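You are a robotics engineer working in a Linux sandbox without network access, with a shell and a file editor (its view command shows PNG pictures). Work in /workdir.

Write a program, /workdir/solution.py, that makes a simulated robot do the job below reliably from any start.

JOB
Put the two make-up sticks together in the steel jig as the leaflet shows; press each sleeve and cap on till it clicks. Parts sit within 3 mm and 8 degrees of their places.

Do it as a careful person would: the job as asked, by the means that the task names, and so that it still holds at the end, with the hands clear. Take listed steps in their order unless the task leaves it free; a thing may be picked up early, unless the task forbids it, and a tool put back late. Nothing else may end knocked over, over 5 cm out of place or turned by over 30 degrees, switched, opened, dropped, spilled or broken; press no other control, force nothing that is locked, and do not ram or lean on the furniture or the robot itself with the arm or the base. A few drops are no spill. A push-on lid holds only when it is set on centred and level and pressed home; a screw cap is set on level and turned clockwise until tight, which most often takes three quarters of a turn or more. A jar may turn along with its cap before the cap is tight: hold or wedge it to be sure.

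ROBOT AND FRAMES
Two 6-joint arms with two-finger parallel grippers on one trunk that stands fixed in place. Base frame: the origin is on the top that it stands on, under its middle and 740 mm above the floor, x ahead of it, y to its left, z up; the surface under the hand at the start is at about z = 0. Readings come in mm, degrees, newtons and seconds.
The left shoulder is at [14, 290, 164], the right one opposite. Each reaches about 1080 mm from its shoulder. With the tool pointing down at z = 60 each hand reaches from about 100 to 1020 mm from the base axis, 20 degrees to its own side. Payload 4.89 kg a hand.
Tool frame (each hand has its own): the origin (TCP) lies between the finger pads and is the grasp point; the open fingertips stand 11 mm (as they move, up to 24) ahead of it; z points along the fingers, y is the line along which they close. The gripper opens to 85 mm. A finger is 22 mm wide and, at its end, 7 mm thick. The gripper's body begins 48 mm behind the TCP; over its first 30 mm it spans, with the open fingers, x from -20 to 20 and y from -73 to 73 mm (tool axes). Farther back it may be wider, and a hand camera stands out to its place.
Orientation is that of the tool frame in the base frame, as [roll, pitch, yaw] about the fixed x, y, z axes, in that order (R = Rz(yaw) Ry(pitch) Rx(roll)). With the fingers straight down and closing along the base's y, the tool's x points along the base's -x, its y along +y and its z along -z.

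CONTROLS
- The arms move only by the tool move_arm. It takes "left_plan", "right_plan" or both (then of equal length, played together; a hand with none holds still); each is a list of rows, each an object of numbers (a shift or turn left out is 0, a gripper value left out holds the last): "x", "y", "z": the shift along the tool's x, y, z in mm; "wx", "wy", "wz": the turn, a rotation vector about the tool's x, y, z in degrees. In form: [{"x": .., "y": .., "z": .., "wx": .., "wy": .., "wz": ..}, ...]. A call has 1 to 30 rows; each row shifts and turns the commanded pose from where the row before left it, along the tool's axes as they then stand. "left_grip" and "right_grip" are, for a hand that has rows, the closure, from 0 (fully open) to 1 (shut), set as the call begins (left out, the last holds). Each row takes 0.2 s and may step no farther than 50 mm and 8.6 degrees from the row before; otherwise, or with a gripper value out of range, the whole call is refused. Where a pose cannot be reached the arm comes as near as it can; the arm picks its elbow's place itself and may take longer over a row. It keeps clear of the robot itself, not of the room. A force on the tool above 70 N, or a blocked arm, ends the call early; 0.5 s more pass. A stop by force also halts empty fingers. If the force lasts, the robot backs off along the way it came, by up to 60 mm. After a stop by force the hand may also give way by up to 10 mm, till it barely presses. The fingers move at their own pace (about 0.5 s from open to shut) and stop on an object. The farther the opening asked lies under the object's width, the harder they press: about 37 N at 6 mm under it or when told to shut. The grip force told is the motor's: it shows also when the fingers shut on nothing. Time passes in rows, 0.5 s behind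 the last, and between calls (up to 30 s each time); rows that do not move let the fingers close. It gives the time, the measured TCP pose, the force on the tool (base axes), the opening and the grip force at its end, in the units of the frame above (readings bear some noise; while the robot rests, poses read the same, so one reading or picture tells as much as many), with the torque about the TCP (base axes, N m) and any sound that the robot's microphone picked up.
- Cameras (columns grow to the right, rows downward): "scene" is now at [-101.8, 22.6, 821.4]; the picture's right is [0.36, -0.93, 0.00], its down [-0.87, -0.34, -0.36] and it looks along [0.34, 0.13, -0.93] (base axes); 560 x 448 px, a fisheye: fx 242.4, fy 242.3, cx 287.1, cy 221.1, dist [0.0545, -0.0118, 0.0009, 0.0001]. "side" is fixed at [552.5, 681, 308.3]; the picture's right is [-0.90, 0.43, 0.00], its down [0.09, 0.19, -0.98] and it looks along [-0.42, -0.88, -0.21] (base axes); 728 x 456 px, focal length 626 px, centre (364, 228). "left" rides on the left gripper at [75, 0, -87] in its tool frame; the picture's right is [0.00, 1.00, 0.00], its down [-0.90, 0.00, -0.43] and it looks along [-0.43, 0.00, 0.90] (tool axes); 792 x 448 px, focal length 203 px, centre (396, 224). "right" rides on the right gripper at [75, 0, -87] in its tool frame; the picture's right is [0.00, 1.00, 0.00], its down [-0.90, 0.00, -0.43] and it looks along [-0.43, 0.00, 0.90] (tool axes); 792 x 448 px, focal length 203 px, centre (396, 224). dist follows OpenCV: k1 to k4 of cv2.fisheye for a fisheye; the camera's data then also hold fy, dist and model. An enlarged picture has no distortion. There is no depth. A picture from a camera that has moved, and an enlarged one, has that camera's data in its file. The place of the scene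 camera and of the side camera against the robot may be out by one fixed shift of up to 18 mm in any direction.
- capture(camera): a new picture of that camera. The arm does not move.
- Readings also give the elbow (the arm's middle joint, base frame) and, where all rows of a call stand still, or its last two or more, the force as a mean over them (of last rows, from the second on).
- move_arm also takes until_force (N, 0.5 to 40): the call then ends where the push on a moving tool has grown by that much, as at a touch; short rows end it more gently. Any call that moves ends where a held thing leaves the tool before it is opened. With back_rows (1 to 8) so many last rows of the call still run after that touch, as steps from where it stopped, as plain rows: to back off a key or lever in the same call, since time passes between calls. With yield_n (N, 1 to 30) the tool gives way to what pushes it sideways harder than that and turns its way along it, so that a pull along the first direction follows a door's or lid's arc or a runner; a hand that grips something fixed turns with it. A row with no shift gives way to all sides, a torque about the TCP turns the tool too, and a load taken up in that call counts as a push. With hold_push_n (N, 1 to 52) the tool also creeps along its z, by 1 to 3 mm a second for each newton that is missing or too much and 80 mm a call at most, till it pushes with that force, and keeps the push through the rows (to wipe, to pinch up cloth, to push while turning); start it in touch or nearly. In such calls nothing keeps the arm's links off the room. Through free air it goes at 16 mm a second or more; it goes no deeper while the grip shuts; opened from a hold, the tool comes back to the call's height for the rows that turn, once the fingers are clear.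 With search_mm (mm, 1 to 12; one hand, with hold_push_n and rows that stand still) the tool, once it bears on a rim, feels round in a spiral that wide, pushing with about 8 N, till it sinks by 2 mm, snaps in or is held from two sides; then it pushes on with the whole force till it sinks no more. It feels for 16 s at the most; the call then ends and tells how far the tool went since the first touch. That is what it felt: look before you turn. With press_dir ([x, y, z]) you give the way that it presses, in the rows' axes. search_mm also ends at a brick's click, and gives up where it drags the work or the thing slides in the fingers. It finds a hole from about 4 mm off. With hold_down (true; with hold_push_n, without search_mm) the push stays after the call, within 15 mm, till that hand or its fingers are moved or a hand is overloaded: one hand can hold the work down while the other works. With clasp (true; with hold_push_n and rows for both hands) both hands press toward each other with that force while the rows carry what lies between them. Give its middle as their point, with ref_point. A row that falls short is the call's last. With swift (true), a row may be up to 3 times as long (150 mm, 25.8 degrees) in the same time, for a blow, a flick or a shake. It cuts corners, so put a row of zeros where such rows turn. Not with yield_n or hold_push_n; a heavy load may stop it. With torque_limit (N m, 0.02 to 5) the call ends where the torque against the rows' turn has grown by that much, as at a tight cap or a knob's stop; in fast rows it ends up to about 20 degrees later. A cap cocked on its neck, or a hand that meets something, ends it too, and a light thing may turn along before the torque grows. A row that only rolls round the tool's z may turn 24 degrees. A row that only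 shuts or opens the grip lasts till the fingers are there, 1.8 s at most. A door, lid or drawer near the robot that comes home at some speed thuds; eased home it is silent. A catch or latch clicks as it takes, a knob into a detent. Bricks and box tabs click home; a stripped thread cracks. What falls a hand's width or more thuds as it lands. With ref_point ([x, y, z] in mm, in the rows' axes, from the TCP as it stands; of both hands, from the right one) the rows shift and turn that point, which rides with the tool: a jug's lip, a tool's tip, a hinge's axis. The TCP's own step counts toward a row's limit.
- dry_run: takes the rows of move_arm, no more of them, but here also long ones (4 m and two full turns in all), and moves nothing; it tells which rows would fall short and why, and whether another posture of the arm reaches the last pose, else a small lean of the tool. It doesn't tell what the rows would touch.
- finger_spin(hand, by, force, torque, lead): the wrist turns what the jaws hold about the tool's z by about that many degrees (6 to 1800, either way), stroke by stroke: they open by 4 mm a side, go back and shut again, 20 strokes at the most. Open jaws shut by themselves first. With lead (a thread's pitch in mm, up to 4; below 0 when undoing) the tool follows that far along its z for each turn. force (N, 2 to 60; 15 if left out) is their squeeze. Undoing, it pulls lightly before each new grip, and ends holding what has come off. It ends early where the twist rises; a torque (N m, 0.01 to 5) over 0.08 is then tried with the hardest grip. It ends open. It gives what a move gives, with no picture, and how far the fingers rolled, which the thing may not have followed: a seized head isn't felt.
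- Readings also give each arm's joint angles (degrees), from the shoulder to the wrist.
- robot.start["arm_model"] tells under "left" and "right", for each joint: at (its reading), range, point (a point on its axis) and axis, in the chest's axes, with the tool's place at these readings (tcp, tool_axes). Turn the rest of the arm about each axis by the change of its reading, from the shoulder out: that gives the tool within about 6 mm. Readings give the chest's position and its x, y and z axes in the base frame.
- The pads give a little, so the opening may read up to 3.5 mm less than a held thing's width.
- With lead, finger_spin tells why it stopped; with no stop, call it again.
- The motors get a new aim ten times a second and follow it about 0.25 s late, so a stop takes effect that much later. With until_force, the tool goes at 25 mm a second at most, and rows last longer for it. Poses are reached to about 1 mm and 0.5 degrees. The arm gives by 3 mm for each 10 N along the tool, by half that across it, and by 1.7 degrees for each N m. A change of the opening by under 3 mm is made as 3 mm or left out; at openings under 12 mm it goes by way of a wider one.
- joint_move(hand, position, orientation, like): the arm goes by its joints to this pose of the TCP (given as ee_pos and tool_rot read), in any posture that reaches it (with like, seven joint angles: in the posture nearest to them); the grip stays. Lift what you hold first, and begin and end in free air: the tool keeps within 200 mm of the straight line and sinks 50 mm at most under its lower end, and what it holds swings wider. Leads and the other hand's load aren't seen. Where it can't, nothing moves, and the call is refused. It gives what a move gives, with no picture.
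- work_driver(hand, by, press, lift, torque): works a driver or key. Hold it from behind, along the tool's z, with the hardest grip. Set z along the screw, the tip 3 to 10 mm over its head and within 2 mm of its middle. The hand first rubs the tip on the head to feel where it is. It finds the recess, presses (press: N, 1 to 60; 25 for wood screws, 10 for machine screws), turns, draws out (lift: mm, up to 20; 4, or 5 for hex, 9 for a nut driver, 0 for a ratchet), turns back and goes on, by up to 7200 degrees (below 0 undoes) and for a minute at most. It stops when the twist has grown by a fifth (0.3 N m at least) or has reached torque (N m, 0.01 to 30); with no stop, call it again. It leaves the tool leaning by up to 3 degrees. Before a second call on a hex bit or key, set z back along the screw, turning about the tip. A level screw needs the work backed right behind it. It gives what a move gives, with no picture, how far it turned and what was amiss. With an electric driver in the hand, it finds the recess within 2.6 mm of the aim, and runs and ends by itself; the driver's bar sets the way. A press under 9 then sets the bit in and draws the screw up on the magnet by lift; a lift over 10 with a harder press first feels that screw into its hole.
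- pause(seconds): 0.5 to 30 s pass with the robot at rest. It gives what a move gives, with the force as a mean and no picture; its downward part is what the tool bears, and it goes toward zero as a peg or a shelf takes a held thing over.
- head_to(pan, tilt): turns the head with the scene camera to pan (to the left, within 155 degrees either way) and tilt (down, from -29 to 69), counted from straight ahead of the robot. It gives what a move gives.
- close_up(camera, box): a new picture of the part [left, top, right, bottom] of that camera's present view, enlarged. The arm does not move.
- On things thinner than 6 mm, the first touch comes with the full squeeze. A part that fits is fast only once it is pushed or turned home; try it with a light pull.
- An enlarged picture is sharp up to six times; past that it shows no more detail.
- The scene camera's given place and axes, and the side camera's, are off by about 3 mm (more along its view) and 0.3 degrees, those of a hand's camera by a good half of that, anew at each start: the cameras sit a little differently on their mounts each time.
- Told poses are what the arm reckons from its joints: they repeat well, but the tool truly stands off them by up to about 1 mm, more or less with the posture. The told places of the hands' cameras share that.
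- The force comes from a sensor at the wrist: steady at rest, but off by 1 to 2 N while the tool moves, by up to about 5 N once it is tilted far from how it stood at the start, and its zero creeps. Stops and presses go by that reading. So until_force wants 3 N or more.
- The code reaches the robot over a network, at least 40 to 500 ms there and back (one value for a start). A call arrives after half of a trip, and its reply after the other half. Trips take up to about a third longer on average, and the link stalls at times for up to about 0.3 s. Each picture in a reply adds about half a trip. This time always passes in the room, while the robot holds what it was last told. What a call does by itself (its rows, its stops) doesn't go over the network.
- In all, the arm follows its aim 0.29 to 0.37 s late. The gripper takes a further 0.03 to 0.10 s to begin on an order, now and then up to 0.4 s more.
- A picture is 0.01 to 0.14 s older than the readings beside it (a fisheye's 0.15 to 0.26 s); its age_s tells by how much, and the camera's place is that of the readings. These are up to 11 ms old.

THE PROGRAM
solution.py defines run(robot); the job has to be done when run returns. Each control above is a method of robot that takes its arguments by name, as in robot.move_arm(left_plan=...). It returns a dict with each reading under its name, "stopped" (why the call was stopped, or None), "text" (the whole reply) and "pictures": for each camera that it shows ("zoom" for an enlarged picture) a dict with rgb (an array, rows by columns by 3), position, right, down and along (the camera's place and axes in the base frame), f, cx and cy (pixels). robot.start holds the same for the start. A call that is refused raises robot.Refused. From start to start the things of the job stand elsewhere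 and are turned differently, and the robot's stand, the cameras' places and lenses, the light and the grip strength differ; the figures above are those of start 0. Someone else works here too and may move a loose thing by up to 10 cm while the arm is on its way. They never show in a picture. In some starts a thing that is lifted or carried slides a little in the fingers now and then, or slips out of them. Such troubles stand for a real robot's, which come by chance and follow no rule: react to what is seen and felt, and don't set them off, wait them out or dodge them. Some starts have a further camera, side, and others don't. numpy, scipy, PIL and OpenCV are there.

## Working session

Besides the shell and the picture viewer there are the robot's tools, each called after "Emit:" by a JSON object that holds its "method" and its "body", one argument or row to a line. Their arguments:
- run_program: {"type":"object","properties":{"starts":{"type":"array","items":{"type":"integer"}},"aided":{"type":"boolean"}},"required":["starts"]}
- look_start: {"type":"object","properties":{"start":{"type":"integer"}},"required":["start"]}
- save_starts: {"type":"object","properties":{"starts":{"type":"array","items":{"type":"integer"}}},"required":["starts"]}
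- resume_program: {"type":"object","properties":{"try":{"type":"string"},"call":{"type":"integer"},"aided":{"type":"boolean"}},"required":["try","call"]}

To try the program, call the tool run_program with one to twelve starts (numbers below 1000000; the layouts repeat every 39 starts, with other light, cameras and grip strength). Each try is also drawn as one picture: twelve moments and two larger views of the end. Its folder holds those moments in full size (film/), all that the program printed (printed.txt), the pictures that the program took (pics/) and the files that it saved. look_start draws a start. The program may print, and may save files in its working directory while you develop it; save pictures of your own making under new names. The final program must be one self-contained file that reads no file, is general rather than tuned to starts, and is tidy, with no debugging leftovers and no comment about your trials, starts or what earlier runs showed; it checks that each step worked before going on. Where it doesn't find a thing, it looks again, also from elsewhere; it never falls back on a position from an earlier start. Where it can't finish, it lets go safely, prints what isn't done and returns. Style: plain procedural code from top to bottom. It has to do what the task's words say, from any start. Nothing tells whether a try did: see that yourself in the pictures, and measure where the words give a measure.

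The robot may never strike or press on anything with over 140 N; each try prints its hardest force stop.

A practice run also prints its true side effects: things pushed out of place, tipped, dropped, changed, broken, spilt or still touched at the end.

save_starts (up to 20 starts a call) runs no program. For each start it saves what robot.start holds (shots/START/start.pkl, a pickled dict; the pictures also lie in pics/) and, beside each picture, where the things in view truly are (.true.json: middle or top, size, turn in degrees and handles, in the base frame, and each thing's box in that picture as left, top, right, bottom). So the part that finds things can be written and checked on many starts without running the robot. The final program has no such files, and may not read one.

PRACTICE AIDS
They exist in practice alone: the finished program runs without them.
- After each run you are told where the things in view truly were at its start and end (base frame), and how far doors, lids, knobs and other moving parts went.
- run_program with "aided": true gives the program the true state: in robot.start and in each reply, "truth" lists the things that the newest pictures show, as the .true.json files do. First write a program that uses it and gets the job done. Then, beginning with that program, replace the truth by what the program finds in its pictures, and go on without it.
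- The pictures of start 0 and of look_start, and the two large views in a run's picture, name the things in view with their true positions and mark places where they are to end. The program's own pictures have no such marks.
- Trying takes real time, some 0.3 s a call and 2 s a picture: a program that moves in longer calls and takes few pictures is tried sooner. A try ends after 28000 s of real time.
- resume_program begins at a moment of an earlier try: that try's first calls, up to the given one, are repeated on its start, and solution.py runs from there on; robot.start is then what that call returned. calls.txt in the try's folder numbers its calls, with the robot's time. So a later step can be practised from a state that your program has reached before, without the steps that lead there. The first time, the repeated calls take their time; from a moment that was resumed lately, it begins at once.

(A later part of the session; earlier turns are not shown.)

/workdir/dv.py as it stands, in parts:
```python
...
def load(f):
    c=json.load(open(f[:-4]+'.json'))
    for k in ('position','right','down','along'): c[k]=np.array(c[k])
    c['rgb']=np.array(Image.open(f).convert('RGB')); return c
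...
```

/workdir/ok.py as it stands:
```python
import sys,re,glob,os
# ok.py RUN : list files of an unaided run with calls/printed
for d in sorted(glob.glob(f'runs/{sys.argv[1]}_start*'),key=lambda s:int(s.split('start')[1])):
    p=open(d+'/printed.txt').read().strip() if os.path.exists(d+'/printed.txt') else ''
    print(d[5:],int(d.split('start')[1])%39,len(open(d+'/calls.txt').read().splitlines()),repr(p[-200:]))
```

```bash
cd /workdir && python3 ok.py 025; ls runs/025_start1047; ls runs/025_start1047/pics | tail -120 | tr '\n' ' '; echo; head -c 1500 runs/025_start1047/calls.txt
```

```text
025_start1038 24 357 ''
025_start1039 25 352 ''
025_start1040 26 357 ''
025_start1041 27 508 ''
025_start1042 28 353 ''
025_start1043 29 330 ''
025_start1044 30 361 ''
025_start1045 31 416 ''
025_start1046 32 327 ''
025_start1047 33 515 'The black cap could not be put in.\nNot done: black cap, pink cap'
025_start1048 34 360 ''
025_start1049 35 420 ''
calls.txt
film
film.png
pics
printed.txt
solution.py
302_zoom.json 302_zoom.png 304_zoom.json 304_zoom.png 316_zoom.json 316_zoom.png 317_zoom.json 317_zoom.png 322_zoom.json 322_zoom.png 325_zoom.json 325_zoom.png 327_zoom.json 327_zoom.png 338_zoom.json 338_zoom.png 358_zoom.json 358_zoom.png 360_zoom.json 360_zoom.png 380_zoom.json 380_zoom.png 383_zoom.json 383_zoom.png 385_zoom.json 385_zoom.png 395_zoom.json 395_zoom.png 398_zoom.json 398_zoom.png 410_zoom.json 410_zoom.png 414_zoom.json 414_zoom.png 419_zoom.json 419_zoom.png 421_zoom.json 421_zoom.png 422_zoom.json 422_zoom.png 426_zoom.json 426_zoom.png 428_zoom.json 428_zoom.png 435_zoom.json 435_zoom.png 440_zoom.json 440_zoom.png 444_zoom.json 444_zoom.png 446_zoom.json 446_zoom.png 447_zoom.json 447_zoom.png 451_zoom.json 451_zoom.png 453_zoom.json 453_zoom.png 461_zoom.json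 461_zoom.png 465_zoom.json 465_zoom.png 469_zoom.json 469_zoom.png 471_zoom.json 471_zoom.png 472_zoom.json 472_zoom.png 476_zoom.json 476_zoom.png 478_zoom.json 478_zoom.png 486_zoom.json 486_zoom.png 490_zoom.json 490_zoom.png 494_zoom.json 494_zoom.png 496_zoom.json 496_zoom.png 497_zoom.json 497_zoom.png 501_zoom.json 501_zoom.png 504_zoom.json 504_zoom.png 511_zoom.json 511_zoom.png 515_zoom.json 515_zoom.png 519_zoom.json 519_zoom.png 521_zoom.json 521_zoom.png 522_zoom.json 522_zoom.png 526_zoom.json 526_zoom.png 529_zoom.json 529_zoom.png 536_zoom.json 536_zoom.png 540_zoom.json 540_zoom.png 544_zoom.json 544_zoom.png 546_zoom.json 546_zoom.png 547_zoom.json 547_zoom.png 551_zoom.json 551_zoom.png 553_zoom.json 553_zoom.png 561_zoom.json 561_zoom.png 565_zoom.json 565_zoom.png 569_zoom.json 569_zoom.png 
1 1.4 s move_arm
2 3.0 s move_arm
3 6.1 s move_arm
4 8.7 s move_arm
5 9.9 s move_arm
6 10.2 s capture
7 11.5 s move_arm
8 11.7 s capture
9 15.9 s move_arm
10 16.1 s close_up
11 20.5 s move_arm
12 20.7 s close_up
13 21.0 s close_up
14 38.3 s dry_run
15 39.6 s move_arm
16 43.9 s move_arm
17 45.2 s move_arm
18 45.4 s close_up
19 46.9 s move_arm
20 48.2 s move_arm
21 51.4 s move_arm
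22 51.6 s close_up
23 53.2 s move_arm
24 53.4 s close_up
25 55.0 s move_arm
26 57.5 s move_arm
27 58.6 s move_arm
28 61.6 s move_arm
29 62.8 s move_arm
30 63.9 s move_arm
31 65.9 s move_arm
32 72.3 s move_arm
33 72.5 s close_up
34 74.8 s move_arm
35 78.0 s move_arm
36 79.7 s move_arm
37 80.9 s move_arm
38 82.7 s move_arm
39 87.0 s move_arm
40 87.3 s dry_run
41 88.5 s move_arm
42 92.9 s move_arm
43 94.2 s move_arm
44 94.4 s close_up
45 95.9 s move_arm
46 97.1 s move_arm
47 99.0 s move_arm
48 99.2 s close_up
49 100.8 s move_arm
50 101.0 s close_up
51 102.5 s move_arm
52 105.0 s move_arm
53 106.0 s move_arm
54 108.8 s move_arm
55 110.1 s move_arm
56 111.1 s move_arm
57 114.9 s move_arm
58 118.0 s move_arm
59 118.2 s close_up
60 120.6 s move_arm
61 123.6 s move_arm
62 125.5 s move_arm
63 126.8 s move_arm
64 128.6 s move_arm
65 129.6 s move_arm
66 134.1 s move_arm
67 134.4 s dry_run
68 135.6 s move_arm
69 139.7 s move_arm
70 141.0 s move_arm
71 141.2 s close_up
72 142.4 s move_arm
73 143.7 s move_arm
74 146.3 s move_arm
75 146.7 s close_up
76 148.3 s move_arm
77 148.6 s close_up
78 150.1 s move_arm
79 151.
```

View /workdir/runs/025_start1047/film.png

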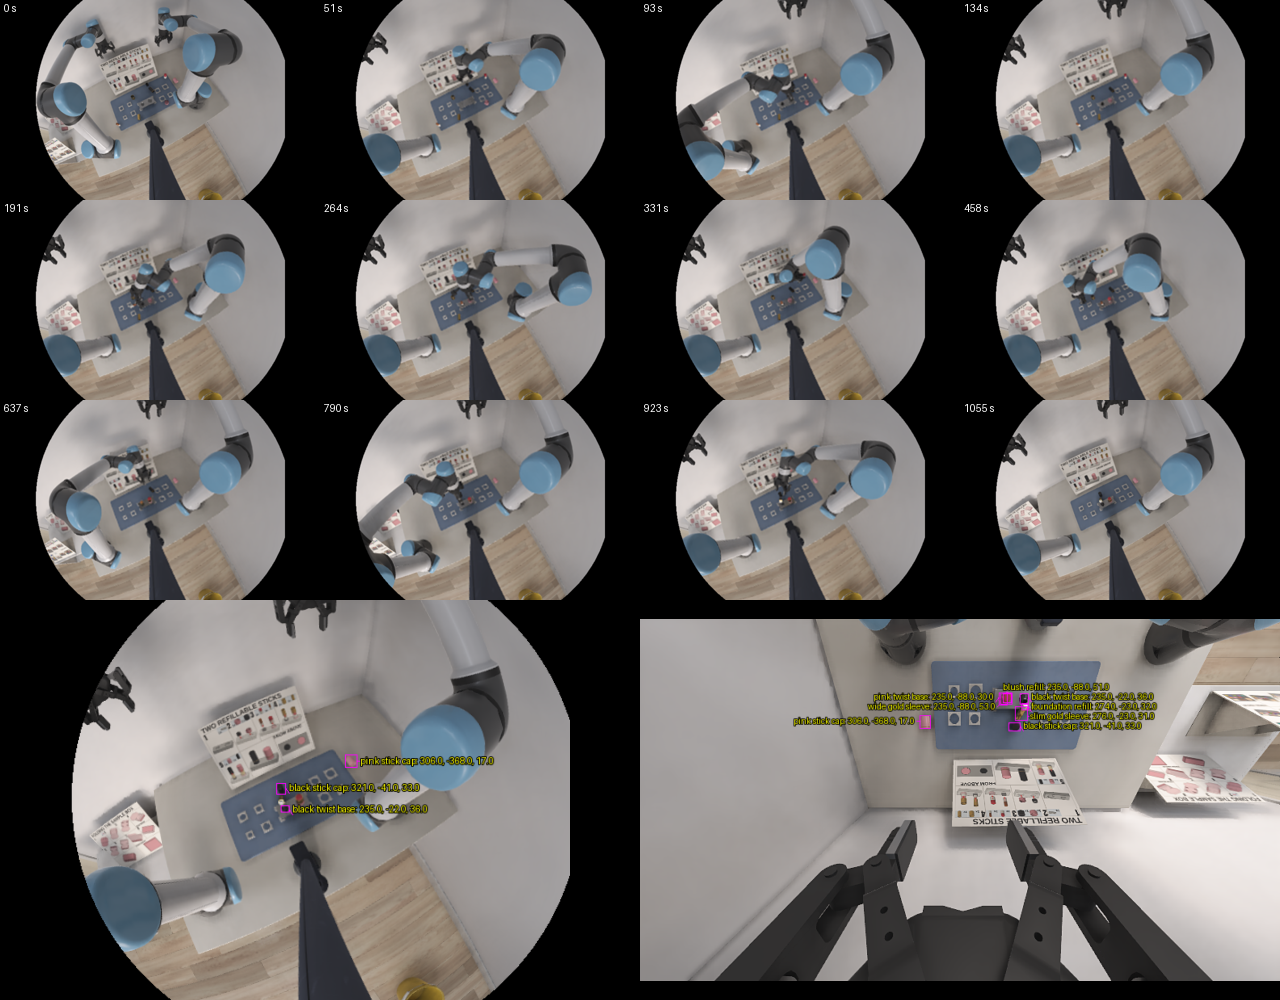

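```bash
cd /workdir && wc -l src/*.py && cat src/i_work.py
```

```text
   59 src/a_head.py
  405 src/b_arm.py
   60 src/c_cam.py
   27 src/d_board.py
  140 src/e_fit.py
  126 src/f_find.py
  190 src/g_look.py
  188 src/h_plan.py
  380 src/i_work.py
 1575 total


# ---------------------------------------------------------------- handling a part

GIVE = np.array([0.15, 0.15, 0.3])  # mm for each newton, along the tool's axes


def force_on(job, hand):
    return np.array(job.now[hand + "_ft_force"], float)


def ease(job, hand, free_force):
    """Take back the push that the tool has gained since it was free."""
    for _ in range(3):
        p, R = tool_pose(job, hand)
        push = force_on(job, hand) - free_force
        if np.linalg.norm(push) < 4:
            return
        slide(job, hand, p + R @ (GIVE * (push @ R)), step=4)


def feel_toward(job, hand, p, R, step, force):
    """Move the tool toward this pose till it bears on something, then ease off; True if nothing was in the way."""
    free_force = force_on(job, hand)
    free = slide(job, hand, p, R, step=step, until_force=force)
    if not free:
        ease(job, hand, free_force)
    return free


def holding(job, grip):
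    return abs(job.now[grip.hand + "_width"] - grip.width) < 1.6


def squeeze(job, grip):
    """Close the fingers on the part; True if it is between them."""
    set_opening(job, grip.hand, grip.width - KINDS[PARTS[grip.name].kind].squeeze)
    play(job, grip.hand, [{}])
    return holding(job, grip)


def clear_above(job, p, R):
    """The lowest place straight above this tool pose at which the hand and the held part are clear of everything."""
    places = p + np.arange(15, 120, 5)[:, None] * UP
    room = np.minimum(room_for_load(job, places, R), room_at(job, job.hand, places, [R] * len(places), job.held.width))
    return places[np.argmax(np.minimum(room, 11))]


def lift(job, grip):
    """Lift the held part clear; True if it came free and is still held."""
    p, R = tool_pose(job, grip.hand)
    above = clear_above(job, p, R)
    for _ in range(3):
        if not holding(job, grip) or feel_toward(job, grip.hand, above, R, 5, 9):
            return holding(job, grip)
    return False


def let_go(job, grip):
    """Open the fingers and draw them back clear of the part."""
    set_opening(job, grip.hand, grip.width + grip.spare)
    job.held = None
    p, R = tool_pose(job, grip.hand)
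    slide(job, grip.hand, p - STAND_OFF * R[:, 2], step=15)
    rise(job, grip.hand)


def take(job, grip):
    """Close the fingers on the part and lift it; True if it is in the hand."""
    hand = grip.hand
    set_opening(job, hand, grip.width + grip.spare)
    if slide(job, hand, grip.p - 50 * grip.R[:, 2], grip.R):
        feel_toward(job, hand, grip.p, grip.R, 5, 6)
    p, R = tool_pose(job, hand)
    dbg(job, "take", grip.name, grip.purpose, hand, "short", np.linalg.norm(p - grip.p), "spare", grip.spare, "w", grip.width, "z", grip.R[:, 2], "x", grip.R[:, 0])  #DBG
    if np.linalg.norm(p - grip.p) > 4 or not squeeze(job, grip):
        dbg(job, "FAIL take", grip.name, job.now[hand + "_width"])  #DBG
        let_go(job, grip)
        return False
    if grip.purpose == "put in":
        grip.centre = ((grip.p + grip.R @ grip.centre - p) @ R) * (1, 0, 1)
    job.held = grip
    del job.poses[grip.name]
    return lift(job, grip)


def set_down(job, grip):
    """Stand or lay the held part on a free spot of the board; True if it is there."""
    rest = rest_for(job, grip)
    if rest is None or not travel(job, grip.hand, clear_above(job, *rest), rest[1]):
        return False
    p, R = rest
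    feel_toward(job, grip.hand, p - 8 * UP, R, 1.5, 4)
    dbg(job, "set down", grip.name, "at", p + R @ grip.centre, "off", tool_pose(job, grip.hand)[0] - p)  #DBG
    if not holding(job, grip):
        return False
    job.poses[grip.name] = p + R @ grip.centre, UP if grip.purpose != "lay" else unit((R @ grip.axis) * (1, 1, 0))
    grip.spare = 16
    let_go(job, grip)
    return True


def empty_the_hand(job):
    """Lower whatever is still held till it bears on something, away from the jig if the hand can get there."""
    grip = job.held
    if grip and holding(job, grip):
        dbg(job, "FAIL still holding", grip.name)  #DBG
        if not (lift(job, grip) and set_down(job, grip)) and holding(job, grip):
            feel_toward(job, grip.hand, tool_pose(job, grip.hand)[0] * (1, 1, 0), None, 3, 5)
            let_go(job, grip)
    job.held = None
    rise(job, job.hand)


# ---------------------------------------------------------------- putting a part in


def stack_of(job, stick):
    return [name for name in job.seated if PARTS[name].stick == stick]


def top_of(job, stick):
    """The height of the highest thing at this stick's pocket."""
    return max([JIG_TOP] + [KINDS[PARTS[name].kind].seat + PARTS[name].length for name in stack_of(job, stick)])


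def tool_height(name, foot):
    """The height of the TCP when the part is held for putting in with its foot at this height."""
    part = PARTS[name]
    return foot + KINDS[part.kind].tips + tip_reach(2 * part.radius)


def look_at_stack(job, hand, stick):
    """Where the newest part of this stick stands, or its empty pocket; None if it is not seen there."""
    pocket, below = job.pockets[stick], stack_of(job, stick)
    if below:
        under, centre = PARTS[below[-1]], job.poses[below[-1]][0]
        view = look(job, hand, centre + 5 * UP, 38)
        sunk = (JIG_TOP if under.kind == "base" else KINDS["cap"].seat) - KINDS[under.kind].seat
        score, seat = upright_fit(view, below[-1], centre, np.eye(3)[:2], (4, 4), sunk)
        dbg_fit(job, "stack " + below[-1], view, [(below[-1], seat, UP)])  #DBG
    else:
        score, _, pockets = fit_jig(job, look(job, hand, pocket, 45), job.sides, 2)
        seat = at_height(hand_view(job, hand), project(hand_view(job, hand), pockets[stick]), JIG_TOP)
    dbg(job, "stack", below[-1:], hand, score, (seat - pocket)[:2], [truth(job, n) for n in below[-1:]])  #DBG
    return np.r_[seat[:2], top_of(job, stick)] if score > LEAST_SCORE else None


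def unseat(job, stick):
    """Count the newest part of this stick as loose again, unless it has clicked on."""
    for name in stack_of(job, stick)[-1:]:
        if PARTS[name].kind in ("base", "refill"):
            dbg(job, "FAIL not seen in place", name)  #DBG
            job.seated.remove(name)
            del job.poses[name]


def aim_at_seat(job, hand, name):
    """Measure where the part is to go, with the empty hand turned as it will be when it brings the part.

    Seat and part are then seen along much the same rays, so that the camera's errors cancel.
    Gives the seat's place and the tool's axes, or None.
    """
    part = PARTS[name]
    pocket, top = job.pockets[part.stick], top_of(job, part.stick)
    inward = unit(from_board(job, JIG_ON_BOARD, JIG_TOP) - pocket)
    heights = (top + STAND_OFF + 30, top + STAND_OFF, tool_height(name, top), tool_height(name, KINDS[part.kind].seat))
    places = np.array([(*pocket[:2], z) for z in heights])
    looks = 0
    for turn in np.radians([0, 180, 30, -30, 150, -150, 60, -60, 120, -120, 90, -90]):
        R = tool_axes(-UP, Rotation.from_rotvec(turn * UP).apply(inward))
        if looks < 3 and room_at(job, hand, places, [R] * 4, 2 * part.radius + 16).min() > 2:
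            set_opening(job, hand, 70)
            if rise(job, hand) and travel(job, hand, places[0], R) and slide(job, hand, places[1], R):
                seat, looks = look_at_stack(job, hand, part.stick), looks + 1
                if seat is not None and rise(job, hand):
                    return seat, R
    if looks:
        unseat(job, part.stick)
    return None


def foot_in_hand(job, grip):
    """Where the foot of the upright part is in the tool's frame, after any slide between the pads; None if askew."""
    part, (p, R) = PARTS[grip.name], tool_pose(job, grip.hand)
    centre = p + R @ grip.centre
    view = look(job, grip.hand, centre - 4 * UP, part.length / 2 + 14, without_fingers=False)
    score, slid = upright_fit(view, grip.name, centre, R.T, (1.5, 1.5, 12))
    centre = slid if abs(slid[2] - centre[2]) > 4.5 else upright_fit(view, grip.name, centre, R.T[:2], (2, 2))[1]
    dbg_fit(job, "held " + grip.name, view, [(grip.name, centre, UP)])  #DBG
    dbg(job, "held", grip.name, score, "shift", (centre - p) @ R - grip.centre, "true", truth(job, grip.name, p, R), "grip", grip.centre)  #DBG
    return (centre - part.length / 2 * UP - p) @ R if score > 0.55 else None


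def clicked(job):
    return any("snap" in line for line in job.heard)


def lower_in(job, grip, at_rim, R):
    """Lower the held part from where its foot is level with the rim to its seat; gives how much is still to go."""
    hand, part = grip.hand, PARTS[grip.name]
    goal = at_rim - (top_of(job, part.stick) - KINDS[part.kind].seat) * UP
    if slide(job, hand, at_rim - 5 * UP, R, step=1.0, until_force=4):
        slide(job, hand, goal - 5 * UP, R, step=1.5, until_force=6)
    dbg(job, "  down", tool_pose(job, hand)[0] - goal, "rim at", (at_rim - goal)[2])  #DBG
    if tool_pose(job, hand)[0][2] - goal[2] > 3.5 and holding(job, grip) and not clicked(job):
        play(job, hand, [{}, {}], hold_push_n=10, search_mm=3)
        dbg(job, "  search", tool_pose(job, hand)[0] - goal)  #DBG
    return tool_pose(job, hand)[0][2] - goal[2]


def press(job, hand, pushes, free_force):
    """Push harder and harder till there is a click, then ease off; True if there was one."""
    for push in pushes:
        if not clicked(job):
            z = tool_pose(job, hand)[0]  #DBG
            play(job, hand, [{}] * 6, hold_push_n=push)
            dbg(job, "  press", push, "moved", tool_pose(job, hand)[0] - z, "F", force_on(job, hand) - free_force, "w", job.now[hand + "_width"])  #DBG
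    ease(job, hand, free_force)
    return clicked(job)


def press_from_above(job, grip, free_force):
    """Let go of the sleeve or cap and press it on with the fingertips; takes it again if it does not click."""
    hand, part = grip.hand, PARTS[grip.name]
    ease(job, hand, free_force)
    p, R = tool_pose(job, hand)
    opening = PRESS_OPENING[grip.name]
    on_top = np.r_[(p + grip.centre[0] * R[:, 0])[:2], KINDS[part.kind].seat + part.length + tip_reach(opening)]
    for turn in (R, R @ Rotation.from_euler("z", 35, degrees=True).as_matrix()):
        if not clicked(job) and room_at(job, hand, on_top + 12 * UP, turn, 2 * part.radius + 16)[0] > 0:
            set_opening(job, hand, 2 * part.radius + 16)
            slide(job, hand, on_top + 4 * UP, turn, step=15)
            over_it = set_opening(job, hand, opening) < opening + 2.5
            if over_it and not slide(job, hand, on_top - 6 * UP, turn, step=1.0, until_force=5):
                dbg(job, "  tips on top", tool_pose(job, hand)[0] - on_top, "w", job.now[hand + "_width"])  #DBG
                press(job, hand, (22, 32, 42, 52), free_force)
            set_opening(job, hand, 2 * part.radius + 16)
    if not clicked(job):
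        slide(job, hand, np.r_[p[:2], tool_height(grip.name, KINDS[part.kind].seat + 1)], R, step=5, until_force=6)
        squeeze(job, grip)
    return clicked(job)


def put_in(job, grip, seat, R):
    """Bring the held part to its seat and put it in; True if it sits there."""
    hand, name, part = grip.hand, grip.name, PARTS[grip.name]
    above = clear_above(job, seat + part.length / 2 * UP - R @ grip.centre, R)
    foot = foot_in_hand(job, grip) if travel(job, hand, above, R) else None
    if foot is None or not feel_toward(job, hand, seat - R @ foot + 6 * UP, R, 5, 8):
        return False
    job.heard, free_force = [], force_on(job, hand)
    to_go = lower_in(job, grip, seat - R @ foot, R)
    if part.kind in ("sleeve", "cap"):
        done = clicked(job) or (to_go < 8 and holding(job, grip) and press_from_above(job, grip, free_force))
    else:
        done = to_go < 4 and holding(job, grip)
    ease(job, hand, free_force)
    dbg(job, "put in" if done else "FAIL put in", name)  #DBG
    if not done:
        return False
    job.seated.append(name)
    job.poses[name] = np.r_[job.pockets[part.stick][:2], KINDS[part.kind].seat + part.length / 2], UP
    grip.spare = 16
    let_go(job, grip)
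    return True


def come_close(job, name):
    """Choose a grip, go near and look again till the grip fits what is seen there; gives the grip or None."""
    grip = choose_grip(job, name)
    for _ in range(5):
        if grip is None:
            dbg(job, "FAIL no grip", name, job.poses[name])  #DBG
            return None
        hand, (centre, axis) = grip.hand, job.poses[name]
        if grip.purpose == "put in" and not job.seats.get(hand):
            job.seats[hand] = aim_at_seat(job, hand, name)
            if job.seats[hand] is None:
                dbg(job, "FAIL no seat", name)  #DBG
                return None
        set_opening(job, hand, max(60, grip.width + grip.spare))
        if not (rise(job, hand) and travel(job, hand, grip.p - STAND_OFF * grip.R[:, 2], grip.R)):
            return None
        if not look_for(job, hand, name, centre, axis, 50):
            dbg(job, "FAIL not there", name)  #DBG
            if not search(job, name, centre):
                return None
            grip = choose_grip(job, name)
            continue
        near, grip = grip, refitted(job, grip)
        if grip and np.linalg.norm(grip.p - near.p) < 12:
            return grip
        grip = grip or choose_grip(job, name)
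    dbg(job, "FAIL grip does not settle", name)  #DBG
    return None


def fetch_and_put_in(job, name):
    """One go at a part, from wherever it lies to its seat; True if it is seated."""
    job.seats = {}
    for _ in range(4):
        job.last_seen = job.poses[name][0]
        grip = come_close(job, name)
        job.misses += 1
        if grip is None or not take(job, grip):
            return False
        job.misses = 0
        if grip.purpose == "put in":
            for _ in range(2):
                if put_in(job, grip, *job.seats[grip.hand]):
                    return True
                if not (holding(job, grip) and lift(job, grip)):
                    return False
            job.seats = {}
        if not set_down(job, grip):
            return False
    return False


def secure_parts_at_the_edge(job):
    """Stand up the parts that lie so near the board's edge that the least jolt may send them rolling."""
    inside = {name: np.min(BOARD_HALF - np.abs(on_board(job, centre))) for name, (centre, axis) in job.poses.items()
              if abs(axis[2]) < 0.2}
    for name in sorted(inside, key=lambda name: abs(inside[name])):
        if -5 < inside[name] < 8 and name in job.poses:
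            dbg(job, "brink", name, inside[name])  #DBG
            grip = come_close(job, name)
            if not (grip and take(job, grip) and set_down(job, grip)):
                empty_the_hand(job)
                survey(job)


def assemble(job):
    """Put in the parts in the leaflet's order, looking at the whole table anew after anything has gone wrong."""
    survey(job)
    secure_parts_at_the_edge(job)
    job.last_seen, failures = np.r_[job.board, 0.0], dict.fromkeys(PARTS, 0)
    while len(job.seated) < len(PARTS):
        name = next(name for name in PARTS if name not in job.seated)
        if job.now["time"] > 2600: return  #DBG
        if name not in job.poses and not search(job, name, job.last_seen):
            print("The", name, "was not found.")
            return
        if not fetch_and_put_in(job, name):
            dbg(job, "RETRY", name)  #DBG
            empty_the_hand(job)
            job.last_seen = tool_pose(job, job.hand)[0]
            failures[name] += 1
            if failures[name] > 14 or job.misses > 6:
                print("The", name, "could not be put in.")
                return
            survey(job)


def check_sticks(job):
    """Look at both finished sticks and tell if one is not seen standing in its pocket."""
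    for cap in [name for name in job.seated if PARTS[name].kind == "cap"]:
        if not any(work_with(job, hand) and aim_at_seat(job, hand, cap) for hand in (job.hand, other_hand(job.hand))):
            print("The", PARTS[cap].stick, "stick is not seen in its pocket.")


def run(robot):
    start = robot.start
    shoulder = {hand: np.add(start["chest position"], start["arm_model"][hand]["point"][0]) for hand in HANDS}
    job = Record(robot=robot, now=start, shoulder=shoulder, hand="left", held=None, heard=[],
                 poses={}, seated=[], seats={}, misses=0, dice=np.random.default_rng(0))
    # Till the board is seen, this only tells the parking arms roughly where the walls are.
    job.board, job.board_axes = np.array([300.0, 0.0]), np.eye(2)
    for hand in HANDS:
        slide(job, hand, np.r_[tool_pose(job, hand)[0][:2], 400.0], step=40)
    if all([park(job, hand) for hand in HANDS]) and find_board(job):
        assemble(job)
        check_sticks(job)
    else:
        print("The jig was not found.")
    if len(job.seated) < len(PARTS):
        print("Not done:", ", ".join(name for name in PARTS if name not in job.seated))
    for hand in HANDS:
        park(job, hand)
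```

```bash
cd /workdir && python3 - <<'E'
import glob,json,re
calls=[l.split() for l in open('runs/025_start1047/calls.txt')]
caps=[c for c in calls if c[3] in('close_up','capture')]
pics=sorted(glob.glob('runs/025_start1047/pics/*.png'))
print(len(caps),len(pics))
pics=[p for p in pics if not p.split('/')[-1].startswith('000')]
for c,p in zip(caps,pics):
    j=json.load(open(p[:-4]+'.json'))
    if float(c[1])>300: print(c[0],c[1],p.split('/')[-1],[round(x) for x in j['position']])
E
cat mont.py; cat src/a_head.py
```

```text
102 106
159 311.8 192_zoom.png [483, -388, 141]
161 313.6 194_zoom.png [437, -440, 141]
179 352.1 214_zoom.png [237, -12, 202]
183 359.3 218_zoom.png [308, -331, 212]
185 361.1 220_zoom.png [247, -366, 211]
195 381.4 231_zoom.png [238, -13, 198]
205 404.8 242_zoom.png [308, -15, 140]
207 406.5 244_zoom.png [280, -80, 139]
224 444.1 263_zoom.png [238, -95, 245]
227 447.8 266_zoom.png [322, 23, 208]
229 449.6 268_zoom.png [304, -45, 208]
238 467.8 278_zoom.png [234, -96, 238]
257 511.5 298_zoom.png [236, -12, 237]
260 519.3 302_zoom.png [332, -48, 207]
262 521.1 304_zoom.png [332, -118, 207]
273 541.8 316_zoom.png [302, 235, 688]
274 542.2 317_zoom.png [303, -237, 686]
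279 556.2 322_zoom.png [238, -12, 238]
282 562.4 325_zoom.png [263, -18, 208]
284 564.2 327_zoom.png [203, -53, 207]
294 585.7 338_zoom.png [238, -15, 230]
313 631.7 358_zoom.png [462, -108, 163]
315 633.5 360_zoom.png [447, -40, 163]
333 673.5 380_zoom.png [237, -95, 246]
336 680.0 383_zoom.png [272, 30, 212]
338 681.8 385_zoom.png [223, 79, 211]
348 703.3 395_zoom.png [238, -100, 241]
351 706.8 398_zoom.png [238, -100, 241]
362 730.5 410_zoom.png [237, -96, 246]
366 739.1 414_zoom.png [237, 55, 246]
370 747.2 419_zoom.png [198, -86, 245]
372 751.9 421_zoom.png [307, 237, 686]
373 752.3 422_zoom.png [306, -236, 686]
377 766.9 426_zoom.png [353, -158, 186]
379 768.7 428_zoom.png [286, -176, 186]
386 782.5 435_zoom.png [236, -96, 245]
390 791.1 440_zoom.png [237, 54, 246]
394 798.9 444_zoom.png [200, -86, 245]
396 803.6 446_zoom.png [303, 237, 687]
397 804.0 447_zoom.png [306, -236, 686]
401 819.2 451_zoom.png [402, 97, 153]
403 821.0 453_zoom.png [334, 101, 170]
410 834.2 461_zoom.png [237, -97, 245]
414 842.7 465_zoom.png [237, 55, 246]
418 850.5 469_zoom.png [198, -85, 245]
420 855.1 471_zoom.png [304, 233, 688]
421 855.5 472_zoom.png [306, -236, 686]
425 869.9 476_zoom.png [384, -144, 199]
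427 871.7 478_zoom.png [323, -179, 199]
434 885.2 486_zoom.png [237, -95, 245]
438 893.8 490_zoom.png [237, 54, 245]
442 901.5 494_zoom.png [199, -85, 245]
444 906.2 496_zoom.png [304, 236, 687]
445 906.6 497_zoom.png [306, -236, 686]
449 921.5 501_zoom.png [402, -176, 145]
451 923.3 504_zoom.png [345, -149, 176]
458 934.3 511_zoom.png [237, -95, 245]
462 943.1 515_zoom.png [238, 54, 245]
466 952.6 519_zoom.png [275, -86, 245]
468 957.3 521_zoom.png [304, 236, 687]
469 957.7 522_zoom.png [304, -239, 686]
473 971.6 526_zoom.png [353, 78, 200]
475 973.4 529_zoom.png [285, 96, 200]
482 983.0 536_zoom.png [238, -96, 245]
486 991.6 540_zoom.png [237, 54, 244]
490 1001.0 544_zoom.png [274, -86, 246]
492 1005.6 546_zoom.png [304, 236, 687]
493 1006.0 547_zoom.png [306, -238, 686]
497 1020.9 551_zoom.png [378, 14, 202]
499 1022.7 553_zoom.png [328, 64, 202]
506 1032.4 561_zoom.png [237, -95, 245]
510 1040.9 565_zoom.png [238, 54, 246]
514 1050.3 569_zoom.png [274, -86, 245]
import sys
from PIL import Image, ImageDraw
def mont(fs,out,cols=3,w=None,label=True):
    ims=[Image.open(f).convert('RGB') if isinstance(f,str) else Image.fromarray(f) for f in fs]
    if w: ims=[i.resize((w,int(i.height*w/i.width)),Image.LANCZOS) for i in ims]
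    W=max(i.width for i in ims);H=max(i.height for i in ims)
    rows=(len(ims)+cols-1)//cols
    M=Image.new('RGB',(W*cols,H*rows))
    for k,i in enumerate(ims):
        if label and isinstance(fs[k],str): ImageDraw.Draw(i).text((2,2),'/'.join(fs[k].split('/')[-3:]).replace('/pics',''),fill=(255,255,0))
        M.paste(i,((k%cols)*W,(k//cols)*H))
    M.save(out)
if __name__=='__main__':
    mont(sys.argv[4:],sys.argv[1],int(sys.argv[2]),int(sys.argv[3]) or None)
"""Put the two make-up sticks together in the steel jig.

Lengths are in mm and places in the base frame. A part's pose is its centre and
the unit vector along its axis toward the end that has to be up in the stick.
"""
import itertools
from types import SimpleNamespace as Record

import cv2
import numpy as np
from scipy import ndimage
from scipy.spatial.transform import Rotation

UP = np.array([0.0, 0.0, 1.0])
ROUND_THE_CLOCK = np.radians(np.arange(0, 360, 15))
HANDS = {"left": 1, "right": -1}

# ---------------------------------------------------------------- the things

BOARD_HALF, BOARD_TOP = np.array([140.0, 280.0]), 8.0
JIG_HALF, JIG_TOP = np.array([28.0, 65.0]), 28.0
JIG_ON_BOARD = np.array([-30.0, 0.0])
NESTS = [(-55, -205, 18.6), (-55, -130, 23.0), (-55, 130, 19.4), (-55, 205, 15.2),  # x, y, half width
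         (30, -205, 23.0), (30, -130, 21.0), (30, 130, 17.4), (30, 205, 19.6)]
NEST_TOP = 14.0
LEAFLET_LEAN = np.radians(36.0)
WALL_AHEAD, WALL_RIGHT, TABLE_HALF = 410.0, 638.0, 600.0  # from the middle of the board

# A part is made of round sections (from, to, radius, colour, rounding below, rounding above), counted from its
# lower end. `bores` are the radii of the openings in its lower and upper end; `band` is the place of a gold ring.
PARTS = {
    "black base": Record(kind="base", stick="black", radius=13.0, length=20.0, bores=(0, 11.2), band=0,
                         sections=[(0, 20, 13.0, "black", 0.6, 0.2)]),
    "pink base": Record(kind="base", stick="pink", radius=17.0, length=20.0, bores=(0, 15.2), band=0,
                        sections=[(0, 20, 17.0, "pink", 0.6, 0.2)]),
    "foundation refill": Record(kind="refill", stick="black", radius=8.8, length=56.0, bores=(0, 0), band=0,
                                sections=[(0, 29.6, 8.8, None, 0.8, 0), (29.6, 56, 8.4, "brown", 0, 2.0)]),
    "blush refill": Record(kind="refill", stick="pink", radius=12.5, length=48.0, bores=(0, 0), band=0,
                           sections=[(0, 28.5, 12.5, None, 0.8, 0), (28.5, 48, 12.1, "red", 0, 2.0)]),
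    "slim sleeve": Record(kind="sleeve", stick="black", radius=10.8, length=43.0, bores=(9.4, 9.4), band=0,
                          sections=[(0, 43, 10.8, "gold", 0, 0)]),
    "wide sleeve": Record(kind="sleeve", stick="pink", radius=14.7, length=35.0, bores=(13.3, 13.3), band=0,
                          sections=[(0, 35, 14.7, "gold", 0, 0)]),
    "black cap": Record(kind="cap", stick="black", radius=13.0, length=50.0, bores=(11.2, 0), band=4.2,
                        sections=[(0, 50, 13.0, "black", 0, 1.0)]),
    "pink cap": Record(kind="cap", stick="pink", radius=17.0, length=42.0, bores=(15.2, 0), band=4.2,
                       sections=[(0, 42, 17.0, "pink", 0, 1.0)]),
}

# For each kind: the height of its foot when it is seated, how far above the foot the fingertips end when they
# put it in, and how much narrower than the part the fingers are asked to close.
KINDS = {
    "base": Record(seat=20.0, tips=10.5, squeeze=4.5),
    "refill": Record(seat=27.0, tips=16.5, squeeze=3.5),
    "sleeve": Record(seat=35.0, tips=14.0, squeeze=7.0),
    "cap": Record(seat=40.0, tips=17.0, squeeze=7.0),
}
PRESS_OPENING = {"slim sleeve": 16.9, "wide sleeve": 24.3, "black cap": 13.0, "pink cap": 16.0}
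POCKET_RADIUS, POCKET_ASIDE = {"black": 13.8, "pink": 17.7}, 33.0
```

```bash
cd /workdir && P=runs/025_start1047/pics && python3 mont.py /tmp/m1.png 4 400 $P/{298,302,304,316,322,325,327,338,358,360,380,383,385,395,398,410,414,419}_zoom.png; sed -n 250,366p runs/025_start1047/calls.txt | awk '{printf "%s:%s:%s  ", $1,$2,$4} END{print ""}'
```

```text
250:499.5:move_arm  251:500.5:move_arm  252:502.4:move_arm  253:502.6:dry_run  254:504.1:move_arm  255:510.1:move_arm  256:511.3:move_arm  257:511.5:close_up  258:513.0:move_arm  259:519.1:move_arm  260:519.3:close_up  261:520.9:move_arm  262:521.1:close_up  263:522.6:move_arm  264:525.3:move_arm  265:526.3:move_arm  266:529.4:move_arm  267:531.2:move_arm  268:532.2:move_arm  269:534.2:move_arm  270:536.1:move_arm  271:537.5:move_arm  272:541.6:move_arm  273:541.8:close_up  274:542.2:close_up  275:549.5:dry_run  276:550.9:move_arm  277:554.8:move_arm  278:556.0:move_arm  279:556.2:close_up  280:557.7:move_arm  281:562.1:move_arm  282:562.4:close_up  283:564.0:move_arm  284:564.2:close_up  285:565.8:move_arm  286:568.2:move_arm  287:569.5:move_arm  288:572.5:move_arm  289:574.3:move_arm  290:575.3:move_arm  291:577.6:move_arm  292:584.5:move_arm  293:585.5:move_arm  294:585.7:close_up  295:587.9:move_arm  296:591.1:move_arm  297:596.5:move_arm  298:603.8:move_arm  299:605.0:move_arm  300:606.3:move_arm  301:607.5:move_arm  302:609.6:move_arm  303:611.7:move_arm  304:614.3:move_arm  305:615.3:move_arm  306:616.5:move_arm  307:617.6:move_arm  308:619.4:move_arm  309:624.4:move_arm  310:624.6:dry_run  311:625.9:move_arm  312:631.5:move_arm  313:631.7:close_up  314:633.3:move_arm  315:633.5:close_up  316:635.1:move_arm  317:637.1:move_arm  318:638.4:move_arm  319:641.4:move_arm  320:643.2:move_arm  321:644.2:move_arm  322:645.9:move_arm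  323:653.2:move_arm  324:654.5:move_arm  325:659.7:move_arm  326:660.9:move_arm  327:662.8:move_arm  328:664.2:move_arm  329:664.4:dry_run  330:665.7:move_arm  331:672.1:move_arm  332:673.3:move_arm  333:673.5:close_up  334:675.0:move_arm  335:679.7:move_arm  336:680.0:close_up  337:681.5:move_arm  338:681.8:close_up  339:683.4:move_arm  340:685.3:move_arm  341:686.5:move_arm  342:689.6:move_arm  343:691.4:move_arm  344:692.4:move_arm  345:694.5:move_arm  346:701.4:move_arm  347:703.1:move_arm  348:703.3:close_up  349:705.0:move_arm  350:706.6:move_arm  351:706.8:close_up  352:708.6:move_arm  353:715.7:move_arm  354:717.7:move_arm  355:719.2:move_arm  356:720.6:move_arm  357:722.5:move_arm  358:722.7:dry_run  359:724.0:move_arm  360:729.0:move_arm  361:730.3:move_arm  362:730.5:close_up  363:731.8:move_arm  364:737.7:move_arm  365:738.9:move_arm  366:739.1:close_up  
```

View /tmp/m1.png

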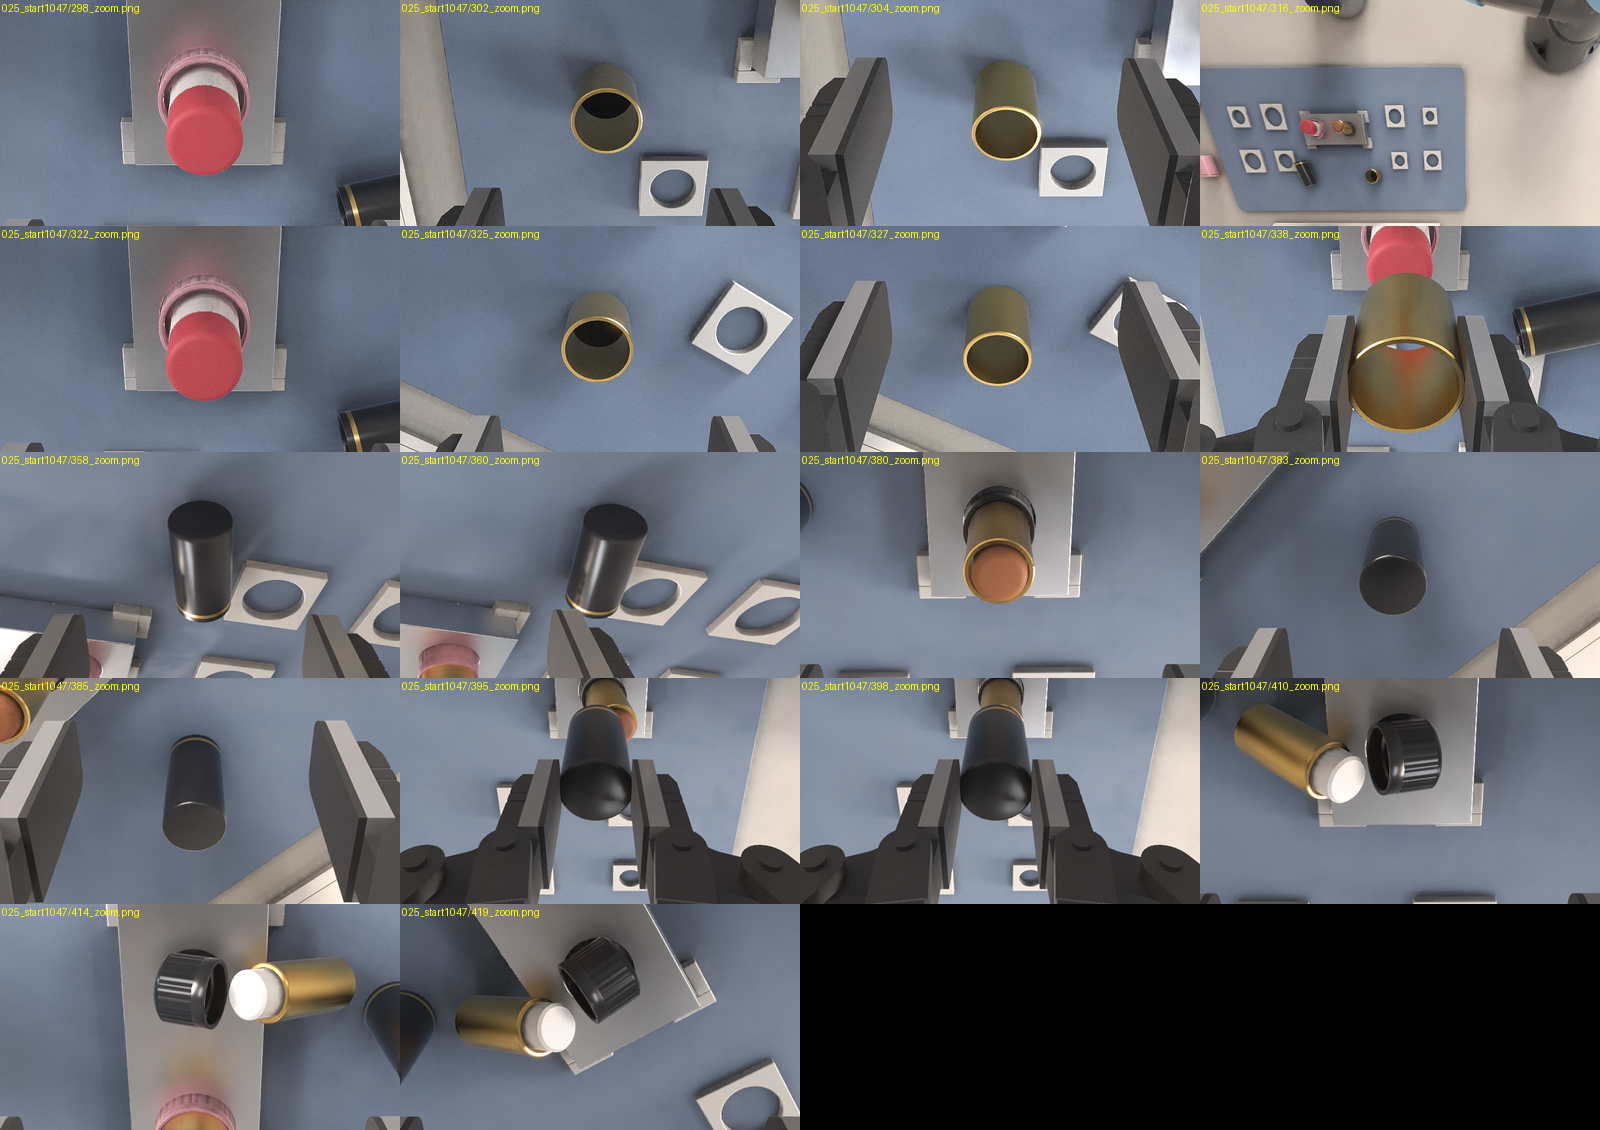

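```bash
cd /workdir && P=runs/025_start1047/pics && python3 mont.py /tmp/m1.png 2 792 $P/{395,398}_zoom.png $(ls runs/025_start1046/pics/*_zoom.png | tail -12 | head -6); for k in 395 398; do cat $P/${k}_zoom.json; echo; done
```

```text
{"position": [237.8, -100.1, 241.4], "right": [-1.0, -0.0016, -0.0007], "down": [-0.0018, 0.9023, 0.431], "along": [-0.0001, 0.431, -0.9023], "f": 732.1, "cx": 397.8, "cy": 104.8, "age_s": 0.031}
{"position": [237.7, -100.0, 241.0], "right": [-1.0, -0.0016, -0.0009], "down": [-0.0018, 0.902, 0.4318], "along": [0.0001, 0.4318, -0.902], "f": 732.1, "cx": 397.8, "cy": 104.8, "age_s": 0.038}
```

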